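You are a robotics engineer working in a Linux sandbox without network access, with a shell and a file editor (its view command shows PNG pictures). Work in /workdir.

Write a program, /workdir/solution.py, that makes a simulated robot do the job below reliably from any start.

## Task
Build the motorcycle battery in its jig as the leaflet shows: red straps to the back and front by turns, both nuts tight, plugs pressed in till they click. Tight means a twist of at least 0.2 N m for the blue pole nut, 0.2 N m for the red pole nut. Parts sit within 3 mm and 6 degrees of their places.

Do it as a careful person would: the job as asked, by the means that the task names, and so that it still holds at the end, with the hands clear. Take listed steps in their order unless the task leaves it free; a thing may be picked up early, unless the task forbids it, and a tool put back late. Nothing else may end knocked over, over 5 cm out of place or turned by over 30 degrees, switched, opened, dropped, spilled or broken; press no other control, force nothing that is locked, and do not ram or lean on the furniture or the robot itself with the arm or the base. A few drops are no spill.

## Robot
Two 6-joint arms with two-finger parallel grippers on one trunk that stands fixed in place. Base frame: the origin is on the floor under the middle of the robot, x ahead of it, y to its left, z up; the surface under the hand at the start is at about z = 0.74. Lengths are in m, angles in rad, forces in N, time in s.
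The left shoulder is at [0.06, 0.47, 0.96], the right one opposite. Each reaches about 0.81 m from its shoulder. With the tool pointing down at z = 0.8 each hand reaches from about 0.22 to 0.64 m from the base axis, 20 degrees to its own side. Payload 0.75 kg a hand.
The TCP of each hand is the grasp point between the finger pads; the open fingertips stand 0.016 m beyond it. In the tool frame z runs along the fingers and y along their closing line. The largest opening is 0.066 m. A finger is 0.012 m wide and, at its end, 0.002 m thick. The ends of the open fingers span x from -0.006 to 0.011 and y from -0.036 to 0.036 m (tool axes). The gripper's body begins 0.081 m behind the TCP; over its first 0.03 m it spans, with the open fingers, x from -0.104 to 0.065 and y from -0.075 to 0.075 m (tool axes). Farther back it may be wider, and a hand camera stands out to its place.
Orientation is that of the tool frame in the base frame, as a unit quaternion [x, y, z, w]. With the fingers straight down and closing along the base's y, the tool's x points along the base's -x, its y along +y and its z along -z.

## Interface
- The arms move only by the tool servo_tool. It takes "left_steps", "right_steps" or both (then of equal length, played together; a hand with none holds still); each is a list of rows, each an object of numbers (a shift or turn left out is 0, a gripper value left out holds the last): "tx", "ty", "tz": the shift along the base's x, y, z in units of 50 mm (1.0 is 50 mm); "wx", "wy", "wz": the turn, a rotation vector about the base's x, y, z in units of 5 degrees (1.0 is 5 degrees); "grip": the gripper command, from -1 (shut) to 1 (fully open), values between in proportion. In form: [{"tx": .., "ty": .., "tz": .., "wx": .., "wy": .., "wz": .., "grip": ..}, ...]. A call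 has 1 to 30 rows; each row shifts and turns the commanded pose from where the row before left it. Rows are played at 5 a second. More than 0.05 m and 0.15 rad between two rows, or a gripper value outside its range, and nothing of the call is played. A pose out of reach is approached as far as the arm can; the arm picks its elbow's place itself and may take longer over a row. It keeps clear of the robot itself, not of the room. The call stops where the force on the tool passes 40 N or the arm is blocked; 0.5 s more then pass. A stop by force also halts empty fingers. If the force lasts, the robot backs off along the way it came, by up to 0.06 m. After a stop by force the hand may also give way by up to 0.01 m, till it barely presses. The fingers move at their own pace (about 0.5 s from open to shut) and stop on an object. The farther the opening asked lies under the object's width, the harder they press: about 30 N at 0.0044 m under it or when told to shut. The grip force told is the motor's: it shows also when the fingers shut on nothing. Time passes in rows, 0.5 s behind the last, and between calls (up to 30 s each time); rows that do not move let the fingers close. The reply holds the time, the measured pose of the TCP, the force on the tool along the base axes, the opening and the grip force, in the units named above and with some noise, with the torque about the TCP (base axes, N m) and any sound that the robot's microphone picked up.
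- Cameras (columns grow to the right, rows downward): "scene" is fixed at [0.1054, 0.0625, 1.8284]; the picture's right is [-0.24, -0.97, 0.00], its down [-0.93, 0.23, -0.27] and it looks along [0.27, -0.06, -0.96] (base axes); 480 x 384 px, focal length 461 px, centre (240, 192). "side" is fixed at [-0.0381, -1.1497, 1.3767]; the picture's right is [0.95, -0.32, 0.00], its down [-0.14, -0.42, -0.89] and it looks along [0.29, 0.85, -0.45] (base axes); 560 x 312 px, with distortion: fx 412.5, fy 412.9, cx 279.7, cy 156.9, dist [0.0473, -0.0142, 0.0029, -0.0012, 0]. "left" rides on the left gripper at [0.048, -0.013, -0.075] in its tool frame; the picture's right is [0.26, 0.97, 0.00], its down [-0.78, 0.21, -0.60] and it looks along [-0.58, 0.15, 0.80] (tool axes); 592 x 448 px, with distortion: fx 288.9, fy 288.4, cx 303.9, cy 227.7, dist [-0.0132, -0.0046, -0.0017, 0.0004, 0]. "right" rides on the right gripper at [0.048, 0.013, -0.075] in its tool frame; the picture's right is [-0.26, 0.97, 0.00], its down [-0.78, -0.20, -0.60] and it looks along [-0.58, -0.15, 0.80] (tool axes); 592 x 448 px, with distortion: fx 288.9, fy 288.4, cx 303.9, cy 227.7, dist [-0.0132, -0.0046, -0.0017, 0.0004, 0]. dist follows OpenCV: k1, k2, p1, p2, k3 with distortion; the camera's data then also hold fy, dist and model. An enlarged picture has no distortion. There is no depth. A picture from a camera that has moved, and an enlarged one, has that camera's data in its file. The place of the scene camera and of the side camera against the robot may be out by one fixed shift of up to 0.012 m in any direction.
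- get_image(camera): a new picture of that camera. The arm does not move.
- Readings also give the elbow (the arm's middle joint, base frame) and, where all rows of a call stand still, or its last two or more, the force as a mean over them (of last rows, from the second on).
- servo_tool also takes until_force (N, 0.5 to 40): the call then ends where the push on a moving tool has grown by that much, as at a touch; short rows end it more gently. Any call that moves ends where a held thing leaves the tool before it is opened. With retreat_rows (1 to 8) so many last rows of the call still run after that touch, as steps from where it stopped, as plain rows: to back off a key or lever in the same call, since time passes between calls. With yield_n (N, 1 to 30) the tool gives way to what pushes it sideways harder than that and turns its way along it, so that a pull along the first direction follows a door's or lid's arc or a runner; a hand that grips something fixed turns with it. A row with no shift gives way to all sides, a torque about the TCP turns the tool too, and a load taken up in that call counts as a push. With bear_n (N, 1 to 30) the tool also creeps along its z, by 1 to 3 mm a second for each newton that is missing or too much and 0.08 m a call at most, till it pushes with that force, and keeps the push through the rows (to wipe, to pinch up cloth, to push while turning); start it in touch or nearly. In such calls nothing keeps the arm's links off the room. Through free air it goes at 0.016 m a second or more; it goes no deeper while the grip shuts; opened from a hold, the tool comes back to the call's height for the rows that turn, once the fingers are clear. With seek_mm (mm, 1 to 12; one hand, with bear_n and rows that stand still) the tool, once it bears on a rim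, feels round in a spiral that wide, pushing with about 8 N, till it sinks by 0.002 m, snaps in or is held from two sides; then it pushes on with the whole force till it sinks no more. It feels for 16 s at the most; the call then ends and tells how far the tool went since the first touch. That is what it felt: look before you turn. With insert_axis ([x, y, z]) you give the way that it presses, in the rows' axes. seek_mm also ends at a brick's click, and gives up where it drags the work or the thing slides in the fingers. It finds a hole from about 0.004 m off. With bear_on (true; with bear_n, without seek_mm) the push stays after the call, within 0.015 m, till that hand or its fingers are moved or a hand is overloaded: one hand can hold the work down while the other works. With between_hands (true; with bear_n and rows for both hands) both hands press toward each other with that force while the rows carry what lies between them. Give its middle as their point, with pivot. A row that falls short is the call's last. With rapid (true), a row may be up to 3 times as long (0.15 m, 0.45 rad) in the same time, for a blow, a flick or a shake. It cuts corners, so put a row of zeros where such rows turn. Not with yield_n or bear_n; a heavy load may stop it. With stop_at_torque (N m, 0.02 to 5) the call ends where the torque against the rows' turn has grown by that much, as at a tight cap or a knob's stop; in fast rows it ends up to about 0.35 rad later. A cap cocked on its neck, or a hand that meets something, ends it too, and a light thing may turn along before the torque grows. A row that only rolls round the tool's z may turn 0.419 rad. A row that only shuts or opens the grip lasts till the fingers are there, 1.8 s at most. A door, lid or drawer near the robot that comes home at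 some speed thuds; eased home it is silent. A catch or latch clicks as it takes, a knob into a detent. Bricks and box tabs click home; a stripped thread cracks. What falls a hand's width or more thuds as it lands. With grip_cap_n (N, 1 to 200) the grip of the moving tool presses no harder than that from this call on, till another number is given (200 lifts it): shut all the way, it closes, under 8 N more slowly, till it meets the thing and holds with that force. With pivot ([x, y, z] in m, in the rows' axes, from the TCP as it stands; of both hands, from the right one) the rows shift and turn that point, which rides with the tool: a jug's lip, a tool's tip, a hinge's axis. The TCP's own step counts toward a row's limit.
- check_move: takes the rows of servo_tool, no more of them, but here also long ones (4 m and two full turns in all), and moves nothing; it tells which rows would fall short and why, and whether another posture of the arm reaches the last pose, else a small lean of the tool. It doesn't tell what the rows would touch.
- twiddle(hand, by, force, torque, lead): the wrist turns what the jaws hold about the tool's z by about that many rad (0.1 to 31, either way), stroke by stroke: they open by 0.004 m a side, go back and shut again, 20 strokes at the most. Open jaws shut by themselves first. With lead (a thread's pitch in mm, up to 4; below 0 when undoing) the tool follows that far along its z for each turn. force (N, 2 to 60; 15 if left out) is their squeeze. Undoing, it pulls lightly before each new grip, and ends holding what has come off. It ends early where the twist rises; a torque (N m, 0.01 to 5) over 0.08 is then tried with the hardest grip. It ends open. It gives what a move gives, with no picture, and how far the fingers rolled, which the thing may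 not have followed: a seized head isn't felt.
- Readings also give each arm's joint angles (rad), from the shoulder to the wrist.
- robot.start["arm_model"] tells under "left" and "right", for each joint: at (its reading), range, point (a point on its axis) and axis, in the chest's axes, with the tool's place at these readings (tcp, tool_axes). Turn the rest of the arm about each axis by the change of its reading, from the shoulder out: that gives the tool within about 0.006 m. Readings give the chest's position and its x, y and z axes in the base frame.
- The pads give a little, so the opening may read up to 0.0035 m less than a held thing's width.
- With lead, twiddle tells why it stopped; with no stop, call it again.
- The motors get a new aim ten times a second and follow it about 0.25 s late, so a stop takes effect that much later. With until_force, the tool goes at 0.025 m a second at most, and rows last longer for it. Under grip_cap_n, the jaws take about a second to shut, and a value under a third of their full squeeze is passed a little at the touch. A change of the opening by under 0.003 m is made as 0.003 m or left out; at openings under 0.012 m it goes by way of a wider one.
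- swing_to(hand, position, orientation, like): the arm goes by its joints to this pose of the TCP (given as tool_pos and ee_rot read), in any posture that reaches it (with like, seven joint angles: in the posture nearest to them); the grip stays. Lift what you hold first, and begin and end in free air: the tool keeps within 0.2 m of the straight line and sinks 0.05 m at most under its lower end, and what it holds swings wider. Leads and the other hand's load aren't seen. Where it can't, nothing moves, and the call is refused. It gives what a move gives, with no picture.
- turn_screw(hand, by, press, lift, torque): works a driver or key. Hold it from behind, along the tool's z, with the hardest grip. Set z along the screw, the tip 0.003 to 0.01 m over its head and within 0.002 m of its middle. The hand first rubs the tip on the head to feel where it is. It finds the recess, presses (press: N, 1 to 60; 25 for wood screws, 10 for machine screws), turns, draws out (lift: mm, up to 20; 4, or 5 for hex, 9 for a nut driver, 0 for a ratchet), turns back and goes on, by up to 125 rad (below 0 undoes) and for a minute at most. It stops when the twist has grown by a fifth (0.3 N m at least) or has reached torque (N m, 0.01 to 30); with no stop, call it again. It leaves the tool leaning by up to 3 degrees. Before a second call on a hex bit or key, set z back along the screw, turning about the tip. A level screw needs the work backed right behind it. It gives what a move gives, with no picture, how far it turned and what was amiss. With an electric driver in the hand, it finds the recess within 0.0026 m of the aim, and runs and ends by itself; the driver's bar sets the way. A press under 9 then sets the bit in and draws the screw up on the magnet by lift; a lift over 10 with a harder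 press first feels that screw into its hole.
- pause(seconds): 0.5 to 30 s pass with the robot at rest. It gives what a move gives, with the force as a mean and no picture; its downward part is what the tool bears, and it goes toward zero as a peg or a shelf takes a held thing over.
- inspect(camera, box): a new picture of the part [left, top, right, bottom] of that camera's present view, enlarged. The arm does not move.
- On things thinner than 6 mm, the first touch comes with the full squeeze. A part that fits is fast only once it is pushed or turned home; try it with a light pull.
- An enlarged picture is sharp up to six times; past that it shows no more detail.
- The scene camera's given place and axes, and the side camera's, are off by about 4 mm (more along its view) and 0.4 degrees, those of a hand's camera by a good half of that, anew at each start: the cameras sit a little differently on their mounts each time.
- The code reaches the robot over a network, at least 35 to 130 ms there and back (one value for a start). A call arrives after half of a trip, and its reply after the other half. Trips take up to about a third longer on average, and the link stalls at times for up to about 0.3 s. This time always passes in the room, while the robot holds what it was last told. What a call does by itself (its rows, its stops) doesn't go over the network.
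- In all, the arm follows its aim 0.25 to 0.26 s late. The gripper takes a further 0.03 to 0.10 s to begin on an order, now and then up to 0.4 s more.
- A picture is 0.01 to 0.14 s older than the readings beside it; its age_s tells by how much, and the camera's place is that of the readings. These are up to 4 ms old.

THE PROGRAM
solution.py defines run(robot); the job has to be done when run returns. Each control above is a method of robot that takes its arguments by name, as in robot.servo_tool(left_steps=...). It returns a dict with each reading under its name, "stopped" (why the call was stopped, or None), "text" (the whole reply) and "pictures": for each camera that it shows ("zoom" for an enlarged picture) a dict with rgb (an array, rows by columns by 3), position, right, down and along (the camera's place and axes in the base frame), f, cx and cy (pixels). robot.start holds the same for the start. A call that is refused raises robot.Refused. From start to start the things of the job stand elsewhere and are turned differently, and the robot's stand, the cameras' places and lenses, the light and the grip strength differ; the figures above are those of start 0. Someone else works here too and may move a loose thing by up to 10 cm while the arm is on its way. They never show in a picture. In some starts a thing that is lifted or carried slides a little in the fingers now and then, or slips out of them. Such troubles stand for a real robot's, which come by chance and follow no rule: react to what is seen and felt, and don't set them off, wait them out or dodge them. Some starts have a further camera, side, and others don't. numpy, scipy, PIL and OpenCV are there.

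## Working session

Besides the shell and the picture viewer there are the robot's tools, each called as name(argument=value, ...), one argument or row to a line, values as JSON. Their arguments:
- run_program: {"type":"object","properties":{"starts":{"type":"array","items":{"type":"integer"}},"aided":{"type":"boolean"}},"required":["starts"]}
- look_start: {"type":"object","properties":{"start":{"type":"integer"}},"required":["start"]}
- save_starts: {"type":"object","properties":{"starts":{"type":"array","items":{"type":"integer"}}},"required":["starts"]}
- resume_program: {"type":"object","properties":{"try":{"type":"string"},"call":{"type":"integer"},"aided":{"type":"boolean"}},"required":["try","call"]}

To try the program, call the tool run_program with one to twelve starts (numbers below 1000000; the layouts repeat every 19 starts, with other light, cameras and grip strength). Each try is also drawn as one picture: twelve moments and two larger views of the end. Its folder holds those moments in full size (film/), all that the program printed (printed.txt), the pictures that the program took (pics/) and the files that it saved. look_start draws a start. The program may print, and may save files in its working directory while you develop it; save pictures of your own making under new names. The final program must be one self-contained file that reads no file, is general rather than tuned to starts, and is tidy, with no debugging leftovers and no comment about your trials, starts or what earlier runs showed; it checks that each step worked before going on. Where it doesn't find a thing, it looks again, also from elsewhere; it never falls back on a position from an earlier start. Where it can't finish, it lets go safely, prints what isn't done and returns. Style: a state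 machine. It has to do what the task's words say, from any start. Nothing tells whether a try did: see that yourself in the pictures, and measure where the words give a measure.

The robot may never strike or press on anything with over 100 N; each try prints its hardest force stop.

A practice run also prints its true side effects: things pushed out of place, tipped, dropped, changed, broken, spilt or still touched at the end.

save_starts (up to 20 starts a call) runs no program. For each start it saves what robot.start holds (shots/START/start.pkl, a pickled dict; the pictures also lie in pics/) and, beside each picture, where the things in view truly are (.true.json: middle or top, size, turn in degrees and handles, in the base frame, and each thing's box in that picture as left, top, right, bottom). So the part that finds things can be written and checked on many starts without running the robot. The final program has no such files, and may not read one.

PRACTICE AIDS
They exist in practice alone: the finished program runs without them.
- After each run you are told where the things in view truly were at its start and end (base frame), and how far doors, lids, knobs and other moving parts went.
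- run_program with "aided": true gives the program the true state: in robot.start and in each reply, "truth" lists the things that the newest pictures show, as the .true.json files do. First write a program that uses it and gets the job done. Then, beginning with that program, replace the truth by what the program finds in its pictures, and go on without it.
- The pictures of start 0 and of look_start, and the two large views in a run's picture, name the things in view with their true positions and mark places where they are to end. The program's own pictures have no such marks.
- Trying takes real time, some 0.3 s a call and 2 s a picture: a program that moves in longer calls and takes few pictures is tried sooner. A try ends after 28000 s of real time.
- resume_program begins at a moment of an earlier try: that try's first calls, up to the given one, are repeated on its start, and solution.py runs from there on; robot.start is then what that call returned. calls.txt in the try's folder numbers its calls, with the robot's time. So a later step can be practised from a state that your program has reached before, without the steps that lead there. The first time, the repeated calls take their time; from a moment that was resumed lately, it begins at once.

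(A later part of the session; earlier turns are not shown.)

```bash
cd /workdir; cat src/s3_vision.py src/s4_models.py src/s5_look.py
```

```text
# ---------------------------------------------------------------- matching shapes to pictures

ANY, BRIGHT, DARK, RED, BLUE, YELLOW, GREEN, NOT_GREEN, NOT_BLUE = range(9)

Fit = namedtuple('Fit', 'pose score information')


def channels(rgb):
    """What is higher inside an edge of each kind than outside it."""
    r, g, b = rgb[..., 0], rgb[..., 1], rgb[..., 2]
    total = r + g + b + 0.2
    light = 0.35 * np.log(total)
    green = (2 * g - r - b) / total
    blue = (b - r) / total
    return np.stack([light, light, -light, (r - np.maximum(g, b)) / total, blue,
                     1.3 * (0.65 * r + 0.35 * g - b) / total, green, -green, -blue], -1)


class Shape:
    """Points on the edges of a thing, and the solids with which it hides them.

    A row holds a point, the edge's direction, the way into the thing, the kind of edge and
    two face normals: the edge shows where just one of those faces is turned to the eye.
    """

    def __init__(self, *placed):
        self.rows = np.zeros((0, 16))
        self.solids = []
        for shape, pose in placed:
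            rows = shape.rows.copy()
            rows[:, :3] = apply(pose, rows[:, :3])
            for k in (3, 6, 10, 13):
                rows[:, k:k + 3] = rows[:, k:k + 3] @ pose[:3, :3].T
            self.rows = np.r_[self.rows, rows]
            self.solids += [(solid, back @ inverse(pose)) for solid, back in shape.solids]

    def add(self, solid):
        self.solids.append((solid, np.eye(4)))

    def line(self, a, b, inward, kind, count, faces=(UP, -UP)):
        a, b = np.array(a, float), np.array(b, float)
        t = (np.arange(count)[:, None] + 1) / (count + 1)
        rest = np.r_[unit(b - a), inward, kind, faces[0], faces[1]]
        self.rows = np.r_[self.rows, np.c_[a + (b - a) * t, np.tile(rest, (count, 1))]]

    def rectangle(self, x, y, z, kind, counts):
        for k in (0, 1):
            self.line((x[0], y[k], z), (x[1], y[k], z), (0, 1 - 2 * k, 0), kind, counts[0])
            self.line((x[k], y[0], z), (x[k], y[1], z), (1 - 2 * k, 0, 0), kind, counts[1])

    def circle(self, centre, radius, kind, count=20, axes=np.eye(3)):
        for d in polygon(0, 0, 0, 1, count) @ axes.T:
            along = np.cross(axes[:, 2], d) * MM
            self.line(centre + radius * d - along, centre + radius * d + along, -d, kind, 1)

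    def outline(self, layers, kind, around=1, upward=3):
        """The silhouette of a convex body given as polygons, one above the other."""
        layers = np.array(layers)
        ahead = np.roll(layers, -1, 1)
        sides = unit(np.cross(ahead[:-1] - layers[:-1], layers[1:] - layers[:-1]))
        ends = np.broadcast_to(UP, sides[:1].shape)
        faces = np.r_[-ends, sides, ends]
        around = np.broadcast_to(around, layers.shape[1])
        upward = np.broadcast_to(upward, len(sides))
        for i, j in np.ndindex(layers.shape[:2]):
            pair = faces[i, j], faces[i + 1, j]
            self.line(layers[i, j], ahead[i, j], -pair[0] - pair[1], kind, around[j], pair)
            if i < len(sides):
                pair = sides[i, j - 1], sides[i, j]
                self.line(layers[i, j], layers[i + 1, j], -pair[0] - pair[1], kind, upward[i], pair)

    def hides(self, points, eye, margin):
        hidden = np.zeros(len(points), bool)
        for solid, back in self.solids:
            hidden |= solid.hides(apply(back, points), apply(back, eye), margin)
        return hidden


class View:
    """One picture, freed of distortion, with its camera's pose in the world."""

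    def __init__(self, picture, camera=None):
        self.focal = np.array([picture['f'], picture.get('fy', picture['f'])])
        self.centre = np.array([picture['cx'], picture['cy']]) - 0.5
        rgb = picture['rgb']
        if 'dist' in picture:
            matrix = np.r_[np.c_[np.diag(self.focal), self.centre], [[0, 0, 1]]]
            rgb = cv2.undistort(rgb, matrix, np.array(picture['dist'], float))
        self.image = rgb.astype(np.float32) / 255
        self.size = np.array(rgb.shape[1::-1])
        self.camera = told_pose(picture) if camera is None else camera
        self.blockers = []

    def pixels(self, points):
        X = apply(inverse(self.camera), points)
        return X[..., :2] / np.maximum(X[..., 2:], 1e-4) * self.focal + self.centre

    def on_level(self, pixels, z):
        """Where the rays through these pixels meet the level z."""
        flat = (np.asarray(pixels) - self.centre) / self.focal
        rays = np.concatenate([flat, np.ones_like(flat[..., :1])], -1) @ self.camera[:3, :3].T
        return self.camera[:3, 3] + rays * (z - self.camera[2, 3]) / rays[..., 2:]

    def sees(self, points, border=4):
        u = self.pixels(points)
        seen = ((u > border) & (u < self.size - 1 - border)).all(-1)
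        for shape, pose, margin in self.blockers:
            back = inverse(pose)
            seen[seen] = ~shape.hides(apply(back, points[seen]), apply(back, self.camera[:3, 3]), margin)
        return seen

    def showing(self, shape, pose):
        """Which of the shape's edge points can be seen."""
        eye = apply(inverse(pose), self.camera[:3, 3])
        rows = shape.rows
        toward = unit(eye - rows[:, :3])
        shown = (toward * rows[:, 10:13]).sum(1) * (toward * rows[:, 13:16]).sum(1) < 0
        shown[shown] = self.sees(apply(pose, rows[shown, :3]))
        shown[shown] = ~shape.hides((rows[:, :3] + 0.7 * MM * toward)[shown], eye, -0.2 * MM)
        return shown

    def normals(self, rows, pose):
        u, along, inside = (self.pixels(apply(pose, rows[:, :3] + 1e-4 * d))
                            for d in (0, rows[:, 3:6], rows[:, 6:9]))
        across = unit(along - u)[:, ::-1] * (-1, 1)
        return u, across * np.where((across * (inside - u)).sum(1) < 0, -1, 1)[:, None]

    def match(self, u, across, kinds, reach):
        """For each point the distance to the likeliest edge across it, and that edge's weight."""
        steps = np.arange(-np.ceil(reach) - 4, np.ceil(reach) + 5)
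        profile = 0
        for aside in (-1.5, 0, 1.5):
            at = (u + aside * across[:, ::-1] * (-1, 1))[:, None] + across[:, None] * steps[:, None]
            profile += cv2.remap(self.image, np.float32(at), None, cv2.INTER_LINEAR,
                                 borderMode=cv2.BORDER_REPLICATE) / 3
        slopes = gaussian_filter1d(channels(profile), 0.9, axis=1, order=1, mode='nearest')
        slopes[..., ANY] = np.sqrt(slopes[..., ANY] ** 2 + 0.5 * (slopes[..., [RED, BLUE, GREEN]] ** 2).sum(-1))
        each = np.arange(len(u))
        g = slopes[each, :, kinds]
        peaks = (g >= np.roll(g, 1, 1)) & (g > np.roll(g, -1, 1)) & (g > 0.004) & (np.abs(steps) <= reach + 1)
        merit = peaks * np.sqrt(np.clip(g, 0, 0.06)) * np.exp(-(steps / reach) ** 2)
        best = np.clip(merit.argmax(1), 1, len(steps) - 2)
        a, b, c = (g[each, best + k] for k in (-1, 0, 1))
        distance = steps[best] + np.clip(0.5 * (a - c) / np.minimum(a - 2 * b + c, -1e-9), -1, 1)
        return distance, peaks[each, best] * np.clip(b / 0.02, 0, 1)

    def jacobian(self, rows, pose, across):
        """Pixels across each edge for a twist of the thing in its own axes."""
        T = inverse(self.camera) @ pose
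        X = apply(T, rows[:, :3])
        scaled = across * self.focal / X[:, 2:]
        g = np.c_[scaled, -(scaled * X[:, :2]).sum(1) / X[:, 2]] @ T[:3, :3]
        return np.c_[g, np.cross(rows[:, :3], g)]

    def fit(self, shape, expected, covariance, start=None, reaches=(8, 6, 4, 3, 2, 2), sharp=1.0):
        """Pulls the shape onto the picture's edges; the score is the share of them that is found."""
        pose = expected if start is None else start
        prior = np.linalg.inv(covariance)
        for turn, reach in enumerate(sharp * np.array(reaches)):
            if turn in (0, 2):
                rows = shape.rows[self.showing(shape, pose)]
            if len(rows) < 10:
                return Fit(pose, 0.0, np.zeros((6, 6)))
            u, across = self.normals(rows, pose)
            distance, weight = self.match(u, across, rows[:, 9].astype(int), reach)
            J = self.jacobian(rows, pose, across)
            pull = prior @ untwist(inverse(expected) @ pose)
            step = np.zeros(6)
            for width in (reach, reach / 2, max(0.6 * sharp, reach / 4)):
                w = 0.3 * weight / (1 + ((distance - J @ step) / width) ** 2) ** 2 / sharp ** 2
                information = J.T @ (J * w[:, None])
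                step = np.linalg.solve(information + prior, J.T @ (w * distance) - pull)
            pose = pose @ twist(step)
        return Fit(pose, np.mean(weight * np.exp(-((distance - J @ step) / sharp) ** 2)), information)

    def guesses(self, shape, pose, reach, rolls=(0,), scales=(1,), count=3):
        """Poses at which the shape, shifted in the picture by up to reach pixels, meets most edges."""
        rows = shape.rows[self.showing(shape, pose)]
        rows = rows[::len(rows) // 300 + 1]
        if len(rows) < 10:
            return []
        u, across = self.normals(rows, pose)
        cell = max(1, round(reach / 20))
        m = int(reach / cell) + 1
        pad = 2 * m + 40
        small = channels(cv2.GaussianBlur(self.image, (0, 0), max(1.0, 0.7 * cell))[::cell, ::cell])
        down, right = (np.pad(g, ((pad, pad), (pad, pad), (0, 0))) for g in np.gradient(small, axis=(0, 1)))
        middle = u.mean(0)
        peaks = []
        for roll, scale in itertools.product(rolls, scales):
            R = rot_z(roll)[:2, :2]
            spots = np.round(((u - middle) @ R.T * scale + middle) / cell).astype(int) + pad
            total = np.zeros((2 * m + 1, 2 * m + 1), np.float32)
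            for (x, y), (nx, ny), kind in zip(spots, across @ R.T, rows[:, 9].astype(int)):
                window = np.s_[y - m:y + m + 1, x - m:x + m + 1, kind]
                slope = nx * right[window] + ny * down[window]
                total += np.clip(np.abs(slope) if kind == ANY else slope, -0.01, 0.03)
            for y, x in zip(*np.nonzero(total == cv2.dilate(total, np.ones((5, 5))))):
                peaks.append((total[y, x], roll, scale, cell * (x - m), cell * (y - m)))
        X = apply(inverse(self.camera) @ pose, rows[:, :3].mean(0))
        poses, taken = [], []
        for _, roll, scale, *shift in sorted(peaks, reverse=True):
            if len(poses) < count and all(np.hypot(*np.subtract(shift, t)) > 4 * cell for t in taken):
                taken.append(shift)
                ray = unit(np.r_[X[:2] / X[2] + shift / self.focal, 1])
                change = frame(R=rot(np.cross(unit(X), ray))) @ frame(X * (1 / scale - 1), rot(unit(X) * roll))
                poses.append(self.camera @ change @ inverse(self.camera) @ pose)
        return poses

    def search(self, shape, expected, covariance, reach, rolls=(0,), scales=(1,), sharp=1.0):
        """The best fit among the expected pose and the guesses around it."""
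        starts = [expected] + self.guesses(shape, expected, reach, rolls, scales)
        return max((self.fit(shape, expected, covariance, start, sharp=sharp) for start in starts),
                   key=lambda fit: fit.score)


def told_pose(picture):
    u, _, v = np.linalg.svd(np.c_[picture['right'], picture['down'], picture['along']])
    return frame(picture['position'], u @ v)


# ---------------------------------------------------------------- what things look like

FINGERTIP = np.array([3.3, 0, 15.6]) * MM       # middle of the fingers' ends, in the tool's axes

# The case stands on the table with its front toward -x and the minus end toward +y.
CASE_X, CASE_Y, RIM, CASE_FLOOR = 36.75 * MM, 70.25 * MM, 105.5 * MM, 6.5 * MM
CELL_Y = (2.5 - np.arange(6)) * 23 * MM


def finger_solids(opening):
    sections = ((15.6, -1.6, 8.3, 0, 1.6), (-32, -19, 20, 4, 24), (-50, -27, 27, 5, 26), (-80, -18, 18, 8, 26))
    return [Solid([(x * MM, side * (opening / 2 + y * MM), z * MM)
                   for z, x0, x1, y0, y1 in sections for x in (x0, x1) for y in (y0, y1)])
            for side in (-1, 1)]


def hand_shape(opening):
    """The outline of the fingertips as the hand's own camera sees it."""
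    shape = Shape()
    for side in (-1, 1):
        back, front, outer, back_up, outer_up = (
            (x * MM, side * (opening / 2 + y * MM), z * MM) for x, y, z in
            ((-1.6, 0, 15.6), (8.3, 0, 15.6), (8.3, 1.6, 15.6), (-11.6, 2.7, -13), (11.3, 9.9, -1.1)))
        shape.line(back, front, (0, side, -1), DARK, 10)
        shape.line(back, back_up, (0, side, 0), DARK, 16)
        shape.line(outer, outer_up, (-1, 0, 0), DARK, 12)
    return shape


def hand_shadow(opening):
    shape = Shape()
    for solid in finger_solids(opening):
        shape.add(solid)
    return shape


def case_shape():
    shape = Shape()
    shape.rectangle((-CASE_X, CASE_X), (-CASE_Y, CASE_Y), RIM, BRIGHT, (24, 46))
    for y in CELL_Y:
        shape.rectangle((-34.25 * MM, 34.25 * MM), (y - 10.25 * MM, y + 10.25 * MM), RIM, DARK, (14, 4))
    for x, y in itertools.product((-CASE_X, CASE_X), (-CASE_Y, CASE_Y)):
        shape.line((x, y, 0.03), (x, y, RIM), (-x, -y, 0), ANY, 20)
    shape.rectangle((-59.5 * MM, 59.5 * MM), (-99.5 * MM, 99.5 * MM), 4 * MM, BRIGHT, (30, 50))
    for y, kind in ((53.5 * MM, BLUE), (-53.5 * MM, RED)):
        shape.circle(np.array([-CASE_X, y, 78.3 * MM]), 9.5 * MM, kind, 16, rot_y(np.pi / 2))
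    shape.add(box((-CASE_X, -CASE_Y, 0), (CASE_X, CASE_Y, RIM)))
    for end in (-1, 1):
        shape.add(box((-0.024, end * CASE_Y, 0), (0.024, end * (CASE_Y + 0.013), 0.024)))
        for y in (-0.043, 0.043):
            shape.add(box((end * CASE_X, y - 0.011, 0), (end * (CASE_X + 0.013), y + 0.011, 0.024)))
    return shape


# ---------------------------------------------------------------- looking with a hand's camera

def look(arm, points=None):
    """A picture from the hand, enlarged to these points if any are given."""
    whole = View(arm.robot.start['pictures'][arm.name], arm.camera())
    if points is not None:
        u = np.clip(whole.pixels(points), 0, whole.size)
        half = whole.size / 2 * max(1 / 5, ((np.ptp(u, axis=0) + 24) / whole.size).max())
    if points is None or half[0] > 0.4 * whole.size[0]:
        picture = arm.robot.get_image(camera=arm.name)['pictures'][arm.name]
    else:
        middle = np.clip((u.min(0) + u.max(0)) / 2, half, whole.size - half)
        corners = [int(round(v)) for v in (*(middle - half), *(middle + half))]
        picture = arm.robot.inspect(camera=arm.name, box=corners)['pictures']['zoom']
    view = View(picture, arm.camera())
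    view.blockers.append((hand_shadow(arm.opening), arm.tool(), 1.2 * MM))
    return view


def seen_from(arm, pose):
    """Covariance, in a thing's own axes, of where it shows given the doubt about the camera."""
    carry = adjoint(inverse(pose) @ frame(arm.camera()[:3, 3]))
    return carry @ arm.camera_covariance() @ carry.T


def find_fingers(arm):
    """Measures how the camera sits on the hand from the fingertips in its picture."""
    shape, tool = hand_shape(arm.opening), arm.camera() @ inverse(arm.mount)
    view = look(arm, apply(tool, shape.rows[:, :3] * 1.1))
    view.blockers = []
    carry = adjoint(frame(arm.mount[:3, 3]))
    fit = view.search(shape, tool, carry @ spread(2.5 * MM, 0.25 * DEG) @ carry.T, 30)
    return fit.score, inverse(fit.pose) @ view.camera


def sight_case(arm, case, shape):
    """Looks at the case and adds what that tells about the arm to its calibration."""
    rough = len(arm.sightings) < 2
    view = look(arm, None if rough else apply(case, shape.rows[:, :3]))
    covariance = seen_from(arm, case)
    if rough:
        fit = view.search(shape, case, covariance, 80, np.arange(-6, 7, 3) * DEG, (0.93, 1, 1.07))
    else:
        fit = view.search(shape, case, covariance, 25)
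    if fit.score < 0.4:
        return False
    camera = case @ inverse(fit.pose) @ view.camera
    carry = adjoint(moved(case, -camera[:3, 3]))
    arm.sightings.append((arm.q, camera, carry @ np.linalg.inv(fit.information + np.eye(6)) @ carry.T))
    arm.calibrate()
    return True


def viewing_pose(arm, target, eye, turn):
    """The tool's pose with its camera at the eye and the target clear of the fingers."""
    ray = unit(target - eye)
    sight = unit(np.array([-0.27, -0.1 * arm.side, 1]))
    level = rot_z(turn)[:, 1]
    R = Rotation.align_vectors([ray, level], [sight, (0, 1, 0)], weights=(1000, 1))[0].as_matrix()
    return frame(eye - R @ arm.lens[:3, 3], R)


def calibration_poses(arm, case):
    """Yields, one after the other, the views of the case that tell most about the arm."""
    random = np.random.default_rng(0)
    target = case[:3, 3] + 0.07 * UP
    poses = []
    for _ in range(1500):
        eye = np.array([random.uniform(0.18, case[0, 3] + 0.08), -arm.side * random.uniform(-0.15, 0.42),
                        random.uniform(0.97, 1.12)])
        tool = viewing_pose(arm, target, eye, random.uniform(-1.7, 1.7))
        away = eye - target
        if (np.linalg.norm(away) < 0.48 and away[2] > 0.5 * np.linalg.norm(away) and tool[2, 3] > 0.965
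                and tool[0, 3] > 0.2 and tool[2, 1] ** 2 < 0.4 and arm.strain(tool) < 0.7):
            poses.append(tool)
    senses = np.array([arm.sensitivity(arm.joints_for(tool)) for tool in poses])
    distances = np.array([np.linalg.norm(tool[:3, 3] - target) for tool in poses])
    while poses:
        gain = np.linalg.slogdet(senses @ arm.doubt @ senses.transpose(0, 2, 1) + spread(0.6 * MM, 0.15 * DEG))[1]
        effort = [np.abs(difference(tool, arm.tool())[3:]).max() for tool in poses]
        best = np.argmax(gain - 0.4 * np.array(effort) - distances * (20 if len(arm.sightings) < 2 else 3))
        senses, distances = np.delete(senses, best, 0), np.delete(distances, best)
        yield poses.pop(best)
```

```bash
cd /workdir; cat dev/wrap.py dev/x1.py dev/lib.py
```

```text
# ---- dev only
import pickle, time
np.set_printoptions(precision=4, suppress=True, linewidth=200)
REC=[]; NPIC=[0]
def draw(view,shape,pose,im=None,colour=(255,0,255)):
    im=np.uint8(view.image*255) if im is None else im
    rows=shape.rows[view.showing(shape,pose)]
    for p in view.pixels(apply(pose,rows[:,:3])): cv2.circle(im,tuple(np.int32(np.round(p*16))),12,colour,-1,cv2.LINE_AA,4)
    return im
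def keep(tag,view,arm=None,**k):
    REC.append(dict(tag=tag,rgb=np.uint8(view.image*255+.5),focal=view.focal,centre=view.centre,camera=view.camera,tool=None if arm is None else arm.tool(),opening=None if arm is None else arm.opening,hand=None if arm is None else arm.name,**k))
def dump(**k): pickle.dump(dict(rec=REC,**k),open('data.pkl','wb'))
def truth(robot,cam='scene'):
    return robot.get_image(camera=cam).get('truth')
def setup(robot,case,views=8,names=('left','right')):
    arms={h:Arm(robot,h) for h in('left','right')}; shape=case_shape()
    park=lambda a:a.play(a.sweep(a.tool(),frame((0.25,-0.42*a.side,1.03),hand_axes(0,0))))
    for a in arms.values(): park(a)
    for h in names:
        a=arms[h]; found=[]
        for k,tool in zip(range(views),calibration_poses(a,case)):
            path=a.sweep(a.tool(),tool); a.play(path+path[-1:]*2)
            ok=sight_case(a,case,shape)
            if not ok: print(h,k,'no case')
            if k<3: found.append(find_fingers(a))
        a.lens=max(found,key=lambda f:f[0])[1]
        print(h,'fingers',[(round(f[0],2),np.round(f[1][:3,3]*1000,1)) for f in found])
        M=np.array([difference(c,a.camera(q)) for q,c,_ in a.sightings])
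        print(h,'rms',np.round(M.std(0)*1000,2),'err',np.round(a.errors*1000,1))
        park(a)
    return arms
def run(robot):
    T=robot.start['truth']; g=[t for t in T if t['name']=='minus end group'][0]['centre']
    case=frame((g[0]+.02,g[1]-.282,TABLE)); t0=time.time()
    arms=setup(robot,case); print('time',time.time()-t0,time.process_time())
    for h,a in arms.items():
        for x,y in((0.28,0.0),(0.27,0.2),(0.25,0.38)):
            goal=frame((x,-a.side*y,TABLE+0.0156),hand_axes(0,0))
            if min(np.hypot(t['centre'][0]-x,t['centre'][1]+a.side*y) for t in T)<0.035: continue
            a.play(a.sweep(a.tool(),raised(goal,0.2)),opening=0.0); a.go(raised(goal,0.012)); zs=[]
            ok=a.align(raised(goal,0.012),np.array([.0005,.0005,.0015,.01,.01,.01]))
            print(h,ok,np.round(difference(a.tool(),raised(goal,.012))*1000,1))
            for d in(0.008,0.004,0.0,-0.004,-0.008,-0.012):
                a.play(a.line(raised(goal,d),0.004)*2,touching=True); zs.append((round((a.tool()[2,3]-goal[2,3])*1000,1),a.force[2]))
            print('  ',zs); a.go(raised(goal,0.2))
        a.play(a.sweep(a.tool(),frame((0.25,-0.42*a.side,1.03),hand_axes(0,0))))
    dump(arms={h:(a.sightings,a.errors,a.lens,a.mount) for h,a in arms.items()})
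"""dev: loads the sources into this namespace"""
import glob,pickle,json,sys,time,os
for _f in sorted(glob.glob('/workdir/src/s[0-9]*.py')): exec(compile(open(_f).read(),_f,'exec'))
np.set_printoptions(precision=4,suppress=True,linewidth=200)
class Fake:
    def __init__(s,start): s.start=start
def start_of(n): return pickle.load(open(f'/workdir/shots/{n}/start.pkl','rb'))
def draw(view,shape,pose,im=None,colour=(255,0,255),k=1):
    if im is None:
        im=np.uint8(view.image*255)
        if k!=1: im=cv2.resize(im,None,fx=k,fy=k,interpolation=cv2.INTER_CUBIC)
    rows=shape.rows[view.showing(shape,pose)]
    for p in view.pixels(apply(pose,rows[:,:3])): cv2.circle(im,tuple(np.int32(np.round(((p+.5)*k-.5)*16))),16,colour,-1,cv2.LINE_AA,4)
    return im
def sheet(tiles,n,path):
    H=max(t.shape[0] for t in tiles); W=max(t.shape[1] for t in tiles)
    tiles=[np.pad(t,((0,H-t.shape[0]),(0,W-t.shape[1]),(0,0))) for t in tiles]
    while len(tiles)%n: tiles.append(tiles[0]*0)
    cv2.imwrite(path,np.vstack([np.hstack(tiles[i:i+n]) for i in range(0,len(tiles),n)])[...,::-1])
def refine(build,p,free,items,reaches=(6,4,3,2,2),sig=0.003,quiet=False):
    "items: [view,pose,expected,covariance]; poses are updated in place"
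    p=dict(p); p0=dict(p)
    for reach in reaches:
        sh=build(p); Hs=np.eye(len(free))/sig**2; gs=Hs@np.array([p0[k]-p[k] for k in free]); keep=[]; tot=[]
        alts=[build({**p,k:p[k]+1e-5}) for k in free]
        for it in items:
            v,T,T0,C=it[:4]; ok=v.showing(sh,T); E=sh.rows[ok]
            if len(E)<10: keep.append(None); continue
            u,n=v.normals(E,T); d,w=v.match(u,n,E[:,9].astype(int),reach); J=v.jacobian(E,T,n)
            Jp=np.array([((a.rows[ok,:3]-E[:,:3])*J[:,:3]).sum(1)/1e-5 for a in alts]).T
            ww=0.3*w/(1+(d/(reach*0.6))**2)**2; P=np.linalg.inv(C)
            A=np.linalg.inv(J.T@(J*ww[:,None])+P); B=J.T@(Jp*ww[:,None]); a=J.T@(ww*d)-P@untwist(inverse(T0)@T)
            Hs+=Jp.T@(Jp*ww[:,None])-B.T@A@B; gs+=Jp.T@(ww*d)-B.T@A@a; keep.append((A,B,a)); tot.append(np.mean(w*np.exp(-d**2)))
        x=np.linalg.solve(Hs,gs)
        for k,dx in zip(free,x): p[k]+=dx
        for it,kk in zip(items,keep):
            if kk: it[1]=it[1]@twist(kk[0]@(kk[2]-kk[1]@x))
    if not quiet: print('score %.2f'%np.mean(tot),' '.join('%s=%.2f(%.2f)'%(k,p[k]*1000,s*1000) for k,s in zip(free,np.sqrt(np.diag(np.linalg.inv(Hs))))))
    return p
```

run_program(
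  starts=[0,6,8,15],
  aided=true,
)

```text
start 0: the program ran to its end; ended at 196 s after 124 calls; force stops 5, the hardest at 60 N; side effects: none; picture: runs/012_start0/film.png
truly, at the start (base frame, m): minus end group middle [0.39, 0.302, 0.816], turned -90.0 degrees; small plate group middle [0.39, 0.41, 0.8], turned -90.0 degrees; small plate group middle [0.39, 0.23, 0.8], turned -90.0 degrees; small plate group middle [0.39, 0.338, 0.8], turned -90.0 degrees; small plate group middle [0.39, 0.266, 0.8], turned -90.0 degrees; plus end group middle [0.39, 0.374, 0.816], turned 90.0 degrees; small battery cover middle [0.424, -0.155, 0.758], turned -174.0 degrees; post seal middle [0.257, 0.112, 0.744], turned -129.0 degrees; terminal bush middle [0.246, -0.205, 0.744], turned 84.0 degrees; post seal middle [0.337, -0.44, 0.744], turned 69.0 degrees; terminal bush middle [0.519, 0.029, 0.744], turned -179.0 degrees; blue pole nut middle [0.377, -0.248, 0.747], turned 30.0 degrees; red pole nut middle [0.306, -0.234, 0.747], turned -73.0 degrees; filler plug middle [0.294, -0.313, 0.759], turned -90.0 degrees; filler plug middle [0.33, -0.313, 0.759], turned -90.0 degrees; filler plug middle [0.366, -0.313, 0.759], turned -90.0 degrees
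truly, at the end (base frame, m): minus end group middle [0.39, 0.302, 0.816], turned -90.0 degrees; small plate group middle [0.39, 0.41, 0.8], turned -90.0 degrees; small plate group middle [0.391, 0.23, 0.8], turned -90.0 degrees; small plate group middle [0.39, 0.338, 0.8], turned -90.0 degrees; small plate group middle [0.39, 0.266, 0.8], turned -90.0 degrees; plus end group middle [0.39, 0.374, 0.816], turned 90.0 degrees; small battery cover middle [0.424, -0.155, 0.758], turned -174.0 degrees; post seal middle [0.257, 0.112, 0.744], turned -129.0 degrees; terminal bush middle [0.246, -0.205, 0.744], turned 84.0 degrees; post seal middle [0.337, -0.44, 0.744], turned 69.0 degrees; terminal bush middle [0.519, 0.029, 0.744], turned -179.0 degrees; blue pole nut middle [0.377, -0.248, 0.747], turned 30.0 degrees; red pole nut middle [0.306, -0.234, 0.747], turned -73.0 degrees; filler plug middle [0.294, -0.313, 0.759], turned -90.0 degrees; filler plug middle [0.33, -0.313, 0.759], turned -90.0 degrees; filler plug middle [0.366, -0.313, 0.759], turned -90.0 degrees
left fingers [(np.float64(0.92), array([ 48.4, -11.7, -74.9])), (np.float64(0.9), array([ 48.4, -11.6, -74.9])), (np.float64(0.93), array([ 48.4, -11.6, -74.9]))]
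left rms [0.44 0.52 0.41 1.54 2.15 1.22] err [-19.4  -3.6   8.8  77.4  30.  -46.4   0.    0.4  -2.9  -8.5  -5.6   0.    7.6 -15.2  -2.   -1.   -0.4   1.    2.1   0.   -2.6  -1.5   0.7]
right fingers [(np.float64(0.98), array([ 48.5,  15.1, -76.2])), (np.float64(0.98), array([ 48.4,  15.1, -76.2])), (np.float64(0.94), array([ 48.5,  15.1, -76.4]))]
right rms [0.26 0.44 0.85 1.58 2.2  1.14] err [ 15.1  -2.8   1.3 -14.7   6.8   8.3   0.    0.5   0.4   3.1   1.8  -0.    7.2 -20.1  -0.1  -0.2  -0.    1.9   1.2  -1.2  -3.7  -2.7   0.1]
time 53.61681127548218 5.998164594
left True [ 0.2 -0.2 -1.  -0.6  3.4  4.4]
   [(np.float64(9.3), np.float64(1.3)), (np.float64(6.8), np.float64(0.4)), (np.float64(3.7), np.float64(0.9)), (np.float64(-2.2), np.float64(4.1)), (np.float64(-2.3), np.float64(9.5)), (np.float64(-2.3), np.float64(17.9))]
left True [-0.5  0.  -0.3 -0.5 -0.7 -6.8]
   [(np.float64(7.8), np.float64(1.1)), (np.float64(5.1), np.float64(1.4)), (np.float64(-0.5), np.float64(4.0)), (np.float64(-0.7), np.float64(12.7)), (np.float64(-1.7), np.float64(22.4)), (np.float64(-2.3), np.float64(25.7))]
left True [-0.1  0.4  0.6 -0.1  1.6 -2.9]
   [(np.float64(8.1), np.float64(1.1)), (np.float64(4.2), np.float64(1.0)), (np.float64(-0.3), np.float64(1.1)), (np.float64(-2.6), np.float64(25.3)), (np.float64(-2.3), np.float64(4.1)), (np.float64(-2.3), np.float64(5.9))]
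right False [-0.9 -0.1  0.4 -2.1  4.8  0.4]
   [(np.float64(9.0), np.float64(1.2)), (np.float64(4.2), np.float64(1.6)), (np.float64(-0.4), np.float64(0.1)), (np.float64(-1.7), np.float64(4.2)), (np.float64(-1.9), np.float64(10.9)), (np.float64(-2.1), np.float64(19.0))]
right True [-0.   0.3 -0.6  2.2 -1.1 -1.5]
   [(np.float64(6.4), np.float64(2.1)), (np.float64(3.5), np.float64(1.6)), (np.float64(0.6), np.float64(16.2)), (np.float64(0.8), np.float64(0.8)), (np.float64(0.5), np.float64(6.1)), (np.float64(0.5), np.float64(8.1))]

start 6: the program ran to its end; ended at 203 s after 119 calls; force stops 6, the hardest at 59 N; side effects: none; picture: runs/012_start6/film.png
truly, at the start (base frame, m): minus end group middle [0.39, 0.352, 0.816], turned -90.0 degrees; small plate group middle [0.39, 0.46, 0.8], turned -90.0 degrees; small plate group middle [0.39, 0.28, 0.8], turned -90.0 degrees; small plate group middle [0.39, 0.388, 0.8], turned -90.0 degrees; small plate group middle [0.39, 0.316, 0.8], turned -90.0 degrees; plus end group middle [0.39, 0.424, 0.816], turned 90.0 degrees; small battery cover middle [0.477, -0.177, 0.758], turned 100.0 degrees; post seal middle [0.223, -0.28, 0.744], turned 173.0 degrees; terminal bush middle [0.228, -0.122, 0.744], turned 140.0 degrees; post seal middle [0.397, -0.06, 0.744], turned 34.0 degrees; terminal bush middle [0.443, -0.287, 0.744], turned -51.0 degrees; blue pole nut middle [0.274, -0.066, 0.747], turned -120.0 degrees; red pole nut middle [0.271, -0.141, 0.747], turned -71.0 degrees; filler plug middle [0.294, -0.263, 0.759], turned -90.0 degrees; filler plug middle [0.33, -0.263, 0.759], turned -90.0 degrees; filler plug middle [0.366, -0.263, 0.759], turned -90.0 degrees
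truly, at the end (base frame, m): minus end group middle [0.39, 0.352, 0.816], turned -90.0 degrees; small plate group middle [0.39, 0.46, 0.8], turned -90.0 degrees; small plate group middle [0.39, 0.28, 0.8], turned -90.0 degrees; small plate group middle [0.39, 0.388, 0.8], turned -90.0 degrees; small plate group middle [0.39, 0.316, 0.8], turned -90.0 degrees; plus end group middle [0.39, 0.424, 0.816], turned 90.0 degrees; small battery cover middle [0.477, -0.177, 0.758], turned 100.0 degrees; post seal middle [0.223, -0.28, 0.744], turned 173.0 degrees; terminal bush middle [0.228, -0.122, 0.744], turned 140.0 degrees; post seal middle [0.397, -0.06, 0.744], turned 34.0 degrees; terminal bush middle [0.443, -0.287, 0.744], turned -51.0 degrees; blue pole nut middle [0.274, -0.066, 0.747], turned -120.0 degrees; red pole nut middle [0.254, -0.204, 0.747], turned -76.0 degrees; filler plug middle [0.294, -0.263, 0.759], turned -90.0 degrees; filler plug middle [0.33, -0.263, 0.759], turned -90.0 degrees; filler plug middle [0.366, -0.263, 0.759], turned -90.0 degrees
left fingers [(np.float64(0.98), array([ 46.7, -12.3, -72.5])), (np.float64(0.73), array([ 46.6, -12.2, -72.5])), (np.float64(0.97), array([ 46.7, -12.2, -72.5]))]
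left rms [0.68 0.28 0.24 1.08 2.23 0.98] err [ 12.1   0.1  -5.  -29.6 -20.3 -46.4   0.    0.5  -0.8   4.9   1.    0.   -4.2 -21.7  -2.6  -1.2   0.5  -1.7   0.3   2.5   3.3   0.7   0.7]
right fingers [(np.float64(0.94), array([ 47.7,  13.7, -77.5])), (np.float64(0.92), array([ 47.6,  13.7, -77.6])), (np.float64(0.83), array([ 47.7,  13.7, -77.7]))]
right rms [0.55 0.34 0.59 1.31 2.52 1.72] err [ 16.1   7.6  -2.2 -56.6  18.9  61.5   0.    0.6   0.2   7.3   7.5  -0.    4.  -15.7   1.5   0.1   0.6  -0.5   1.   -2.1   1.6   0.6   1. ]
time 55.88468861579895 6.048340631
left True [-0.2 -0.4 -0.5  1.8  2.2 -0.5]
   [(np.float64(8.9), np.float64(1.6)), (np.float64(7.5), np.float64(0.6)), (np.float64(3.6), np.float64(1.0)), (np.float64(1.5), np.float64(1.0)), (np.float64(-2.4), np.float64(6.5)), (np.float64(-2.5), np.float64(13.2))]
left True [-0.2  0.4 -0.9 -5.2 -3.8  4. ]
   [(np.float64(7.2), np.float64(0.3)), (np.float64(3.7), np.float64(0.6)), (np.float64(-0.2), np.float64(0.8)), (np.float64(-2.5), np.float64(9.3)), (np.float64(-2.5), np.float64(24.1)), (np.float64(-2.4), np.float64(1.0))]
left True [-0.2  0.4 -0.7  3.6  2.2 -3.5]
   [(np.float64(7.5), np.float64(1.8)), (np.float64(3.1), np.float64(1.0)), (np.float64(-0.2), np.float64(2.2)), (np.float64(-2.4), np.float64(25.1)), (np.float64(-2.5), np.float64(6.5)), (np.float64(-2.3), np.float64(3.4))]
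right True [-0.4  0.3 -0.9  1.5  0.5 -0.5]
   [(np.float64(8.1), np.float64(0.4)), (np.float64(4.0), np.float64(0.6)), (np.float64(-0.9), np.float64(1.2)), (np.float64(-2.2), np.float64(6.2)), (np.float64(-2.2), np.float64(11.5)), (np.float64(-2.4), np.float64(22.1))]
right True [ 0.1 -0.4 -0.1  3.4 -3.3 -3.5]
   [(np.float64(9.2), np.float64(0.8)), (np.float64(4.3), np.float64(0.3)), (np.float64(0.5), np.float64(1.1)), (np.float64(-0.6), np.float64(17.7)), (np.float64(-0.7), np.float64(25.4)), (np.float64(-0.5), np.float64(3.8))]
right True [-0.3  0.3 -0.7  0.4 -1.2  3.5]
   [(np.float64(7.1), np.float64(1.7)), (np.float64(2.8), np.float64(1.6)), (np.float64(0.1), np.float64(12.2)), (np.float64(-0.2), np.float64(33.6)), (np.float64(0.1), np.float64(4.7)), (np.float64(0.1), np.float64(5.6))]

start 8: the program ran to its end; ended at 211 s after 140 calls; force stops 0; side effects: none; picture: runs/012_start8/film.png
truly, at the start (base frame, m): minus end group middle [0.54, 0.402, 0.816], turned -90.0 degrees; small plate group middle [0.54, 0.51, 0.8], turned -90.0 degrees; small plate group middle [0.54, 0.33, 0.8], turned -90.0 degrees; small plate group middle [0.54, 0.438, 0.8], turned -90.0 degrees; small plate group middle [0.54, 0.366, 0.8], turned -90.0 degrees; plus end group middle [0.54, 0.474, 0.816], turned 90.0 degrees; small battery cover middle [0.674, -0.129, 0.758], turned 59.0 degrees; post seal middle [0.46, 0.131, 0.744], turned 81.0 degrees; terminal bush middle [0.585, -0.299, 0.744], turned -150.0 degrees; post seal middle [0.461, -0.02, 0.744], turned -92.0 degrees; terminal bush middle [0.656, 0.198, 0.744], turned -22.0 degrees; blue pole nut middle [0.465, -0.076, 0.747], turned -82.0 degrees; red pole nut middle [0.394, -0.116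, 0.747], turned -107.0 degrees; filler plug middle [0.444, -0.213, 0.759], turned -90.0 degrees; filler plug middle [0.48, -0.213, 0.759], turned -90.0 degrees; filler plug middle [0.516, -0.213, 0.759], turned -90.0 degrees
truly, at the end (base frame, m): minus end group middle [0.54, 0.402, 0.816], turned -90.0 degrees; small plate group middle [0.54, 0.51, 0.8], turned -90.0 degrees; small plate group middle [0.54, 0.33, 0.8], turned -90.0 degrees; small plate group middle [0.54, 0.438, 0.8], turned -90.0 degrees; small plate group middle [0.54, 0.366, 0.8], turned -90.0 degrees; plus end group middle [0.54, 0.474, 0.816], turned 90.0 degrees; small battery cover middle [0.674, -0.129, 0.758], turned 59.0 degrees; post seal middle [0.46, 0.131, 0.744], turned 81.0 degrees; terminal bush middle [0.585, -0.299, 0.744], turned -150.0 degrees; post seal middle [0.461, -0.02, 0.744], turned -92.0 degrees; terminal bush middle [0.656, 0.198, 0.744], turned -22.0 degrees; blue pole nut middle [0.465, -0.076, 0.747], turned -82.0 degrees; red pole nut middle [0.394, -0.116, 0.747], turned -107.0 degrees; filler plug middle [0.444, -0.213, 0.759], turned -90.0 degrees; filler plug middle [0.48, -0.213, 0.759], turned -90.0 degrees; filler plug middle [0.516, -0.213, 0.759], turned -90.0 degrees
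left fingers [(np.float64(0.96), array([ 52.7, -12.9, -79.9])), (np.float64(0.95), array([ 52.7, -12.9, -79.9])), (np.float64(0.55), array([ 50.3, -10.2, -71.2]))]
left rms [0.28 0.31 0.16 0.99 1.68 0.97] err [  5.3  -0.    5.8   9.1   5.1  31.    0.   -0.3  -0.5   4.    5.8   0.    4.3 -15.3  -0.6   0.2   0.6   5.1  -0.8  -2.5   0.5   5.4  -0.5]
right fingers [(np.float64(0.81), array([ 49.5,  11.5, -77.9])), (np.float64(0.9), array([ 49.4,  11.4, -77.8])), (np.float64(0.95), array([ 49.5,  11.5, -77.9]))]
right rms [0.59 0.15 0.56 1.39 2.36 1.58] err [ -2.7   3.    2.2  19.8 -27.4  94.4   0.   -0.1  -1.1   4.3   2.8  -0.   -3.2 -21.9   1.7  -0.7  -0.    1.1  -0.4  -2.5  -2.1   3.7   1.5]
time 55.35671067237854 5.142826175
left True [-0.3 -0.2  0.2  1.   2.4 -2.9]
   [(np.float64(7.9), np.float64(1.2)), (np.float64(1.8), np.float64(0.8)), (np.float64(-3.4), np.float64(0.7)), (np.float64(-6.0), np.float64(1.6)), (np.float64(-11.6), np.float64(0.6)), (np.float64(-14.6), np.float64(0.7))]
left True [ 0.3  0.3 -0.5 -4.2 -2.3 -5.3]
   [(np.float64(7.6), np.float64(1.2)), (np.float64(3.3), np.float64(-0.1)), (np.float64(-0.7), np.float64(0.8)), (np.float64(-5.0), np.float64(1.0)), (np.float64(-7.9), np.float64(0.7)), (np.float64(-11.3), np.float64(0.6))]
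left True [-0.5  0.2  0.5  0.8 -0.8 -2.1]
   [(np.float64(6.6), np.float64(-0.1)), (np.float64(2.4), np.float64(2.5)), (np.float64(-2.0), np.float64(1.0)), (np.float64(-5.7), np.float64(1.1)), (np.float64(-9.5), np.float64(1.1)), (np.float64(-13.6), np.float64(1.4))]
right True [ 0.2  0.3  0.4 -1.3 -0.3 -0. ]
   [(np.float64(10.7), np.float64(1.0)), (np.float64(5.2), np.float64(-0.3)), (np.float64(3.8), np.float64(1.7)), (np.float64(-0.3), np.float64(0.6)), (np.float64(-6.1), np.float64(1.5)), (np.float64(-8.7), np.float64(0.7))]
right False [ 0.9  1.   0.2  1.2 -1.7 -4.6]
   [(np.float64(8.9), np.float64(1.3)), (np.float64(3.8), np.float64(1.6)), (np.float64(-0.1), np.float64(1.7)), (np.float64(-3.7), np.float64(0.8)), (np.float64(-6.6), np.float64(1.4)), (np.float64(-11.6), np.float64(0.6))]
right False [ 0.6 -0.4  0.2  1.2 -1.6  6.2]
   [(np.float64(6.6), np.float64(0.2)), (np.float64(2.4), np.float64(1.6)), (np.float64(-1.8), np.float64(1.3)), (np.float64(-6.3), np.float64(1.5)), (np.float64(-10.7), np.float64(0.9)), (np.float64(-13.7), np.float64(1.6))]

start 15: the program ran to its end; ended at 403 s after 200 calls; force stops 2, the hardest at 54 N; side effects: none; picture: runs/012_start15/film.png
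truly, at the start (base frame, m): minus end group middle [0.39, 0.202, 0.816], turned -90.0 degrees; small plate group middle [0.39, 0.31, 0.8], turned -90.0 degrees; small plate group middle [0.39, 0.13, 0.8], turned -90.0 degrees; small plate group middle [0.39, 0.238, 0.8], turned -90.0 degrees; small plate group middle [0.39, 0.166, 0.8], turned -90.0 degrees; plus end group middle [0.39, 0.274, 0.816], turned 90.0 degrees; small battery cover middle [0.473, -0.251, 0.758], turned 52.0 degrees; post seal middle [0.227, -0.182, 0.744], turned 164.0 degrees; terminal bush middle [0.676, -0.345, 0.744], turned 126.0 degrees; post seal middle [0.611, -0.371, 0.744], turned 140.0 degrees; terminal bush middle [0.286, -0.198, 0.744], turned -169.0 degrees; blue pole nut middle [0.362, -0.22, 0.747], turned -62.0 degrees; red pole nut middle [0.297, -0.289, 0.747], turned -64.0 degrees; filler plug middle [0.294, -0.413, 0.759], turned -90.0 degrees; filler plug middle [0.33, -0.413, 0.759], turned -90.0 degrees; filler plug middle [0.366, -0.413, 0.759], turned -90.0 degrees
truly, at the end (base frame, m): minus end group middle [0.39, 0.202, 0.816], turned -90.0 degrees; small plate group middle [0.39, 0.31, 0.8], turned -90.0 degrees; small plate group middle [0.39, 0.13, 0.8], turned -90.0 degrees; small plate group middle [0.39, 0.238, 0.8], turned -90.0 degrees; small plate group middle [0.39, 0.166, 0.8], turned -90.0 degrees; plus end group middle [0.39, 0.274, 0.816], turned 90.0 degrees; small battery cover middle [0.473, -0.251, 0.758], turned 52.0 degrees; post seal middle [0.227, -0.182, 0.744], turned 164.0 degrees; terminal bush middle [0.676, -0.345, 0.744], turned 126.0 degrees; post seal middle [0.611, -0.371, 0.744], turned 140.0 degrees; terminal bush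 middle [0.286, -0.198, 0.744], turned -169.0 degrees; blue pole nut middle [0.362, -0.22, 0.747], turned -62.0 degrees; red pole nut middle [0.297, -0.289, 0.747], turned -64.0 degrees; filler plug middle [0.294, -0.413, 0.759], turned -90.0 degrees; filler plug middle [0.33, -0.413, 0.759], turned -90.0 degrees; filler plug middle [0.366, -0.413, 0.759], turned -90.0 degrees
left fingers [(np.float64(0.76), array([ 48.6, -12.2, -71.7])), (np.float64(0.89), array([ 48.6, -12.3, -71.7])), (np.float64(0.96), array([ 48.6, -12.2, -71.7]))]
left rms [0.7  0.22 0.42 0.84 2.76 1.02] err [ 11.   -5.3   5.8 -25.1  27.4 -22.6   0.    0.2   0.1  -1.8   3.6   0.    8.7 -20.8  -2.5  -0.6   0.3   1.4   1.7   4.    2.4   6.8   0.4]
right fingers [(np.float64(0.86), array([ 49.1,  13.7, -74.3])), (np.float64(0.74), array([ 49. ,  13.7, -74.2])), (np.float64(0.82), array([ 49.1,  13.6, -74.2]))]
right rms [0.48 0.46 0.31 0.67 1.67 1.21] err [  2.4  -0.1   1.2  -7.   16.8  -4.4   0.    0.2  -0.4   0.6   1.8   0.    4.  -18.8  -2.2  -0.2  -0.1   0.5   0.9   1.1   0.1   2.6  -0.1]
time 55.33339262008667 6.096753822
left False [   17.8    33.5   235.7  -150.2  -485.9 -1235.7]
   [(np.float64(214.4), np.float64(-0.6)), (np.float64(214.2), np.float64(0.2)), (np.float64(213.6), np.float64(-0.4)), (np.float64(208.7), np.float64(1.1)), (np.float64(212.6), np.float64(-0.5)), (np.float64(211.7), np.float64(-0.7))]
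left False [   55.8   -93.8   257.5   -59.1  -378.4 -1099.2]
   [(np.float64(210.2), np.float64(1.3)), (np.float64(204.2), np.float64(2.4)), (np.float64(193.6), np.float64(0.9)), (np.float64(187.2), np.float64(0.7)), (np.float64(180.8), np.float64(0.7)), (np.float64(172.7), np.float64(-0.2))]
left False [ 100.6 -122.8  203.1   20.3 -279.9 -801.4]
   [(np.float64(201.0), np.float64(-0.2)), (np.float64(189.4), np.float64(0.6)), (np.float64(175.1), np.float64(0.5)), (np.float64(214.9), np.float64(0.5)), (np.float64(250.4), np.float64(0.0)), (np.float64(310.7), np.float64(0.8))]
right True [ 0.3  0.1 -1.3 -2.7  2.5  0.7]
   [(np.float64(7.5), np.float64(1.1)), (np.float64(4.8), np.float64(0.5)), (np.float64(-1.1), np.float64(0.8)), (np.float64(-2.4), np.float64(0.4)), (np.float64(-2.7), np.float64(8.1)), (np.float64(-2.8), np.float64(14.4))]
right True [-0.3 -0.  -0.5  2.6 -6.9  2.7]
   [(np.float64(7.1), np.float64(1.0)), (np.float64(3.6), np.float64(1.0)), (np.float64(-0.1), np.float64(2.0)), (np.float64(-2.5), np.float64(25.2)), (np.float64(-2.4), np.float64(2.2)), (np.float64(-2.2), np.float64(5.3))]
```

```bash
cd /workdir; grep -n "" runs/012_start15/calls.txt | sed -n 20,75p | cut -c1-260
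```

```text
20:20 37.7 s inspect
21:21 38.7 s servo_tool
22:22 38.8 s inspect
23:23 39.8 s servo_tool
24:24 40.0 s inspect
25:25 41.1 s servo_tool
26:26 45.5 s servo_tool
27:27 45.6 s get_image
28:28 45.9 s inspect
29:29 50.0 s servo_tool
30:30 50.1 s get_image
31:31 50.4 s inspect
32:32 57.2 s servo_tool
33:33 58.8 s servo_tool
34:34 58.9 s inspect
35:35 59.1 s inspect
36:36 65.1 s servo_tool
37:37 65.2 s inspect
38:38 68.0 s servo_tool
39:39 68.2 s inspect
40:40 72.2 s servo_tool
41:41 72.3 s inspect
42:42 79.2 s servo_tool
43:43 80.6 s servo_tool
44:44 80.7 s inspect
45:45 82.9 s servo_tool
46:46 83.0 s inspect
47:47 87.5 s servo_tool
48:48 90.7 s servo_tool
49:49 91.5 s servo_tool
50:50 92.3 s servo_tool
51:51 93.1 s servo_tool
52:52 93.9 s servo_tool
53:53 94.8 s servo_tool
54:54 95.6 s servo_tool
55:55 96.4 s servo_tool
56:56 97.4 s servo_tool
57:57 99.0 s servo_tool
58:58 104.9 s servo_tool
59:59 105.9 s servo_tool
60:60 109.6 s servo_tool
61:61 110.6 s servo_tool
62:62 111.7 s servo_tool
63:63 115.3 s servo_tool
64:64 116.3 s servo_tool
65:65 117.5 s servo_tool
66:66 121.7 s servo_tool
67:67 122.7 s servo_tool
68:68 124.0 s servo_tool
69:69 128.2 s servo_tool
70:70 129.2 s servo_tool
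71:71 130.4 s servo_tool
72:72 135.2 s servo_tool
73:73 136.3 s servo_tool
74:74 137.6 s servo_tool
75:75 142.6 s servo_tool
```

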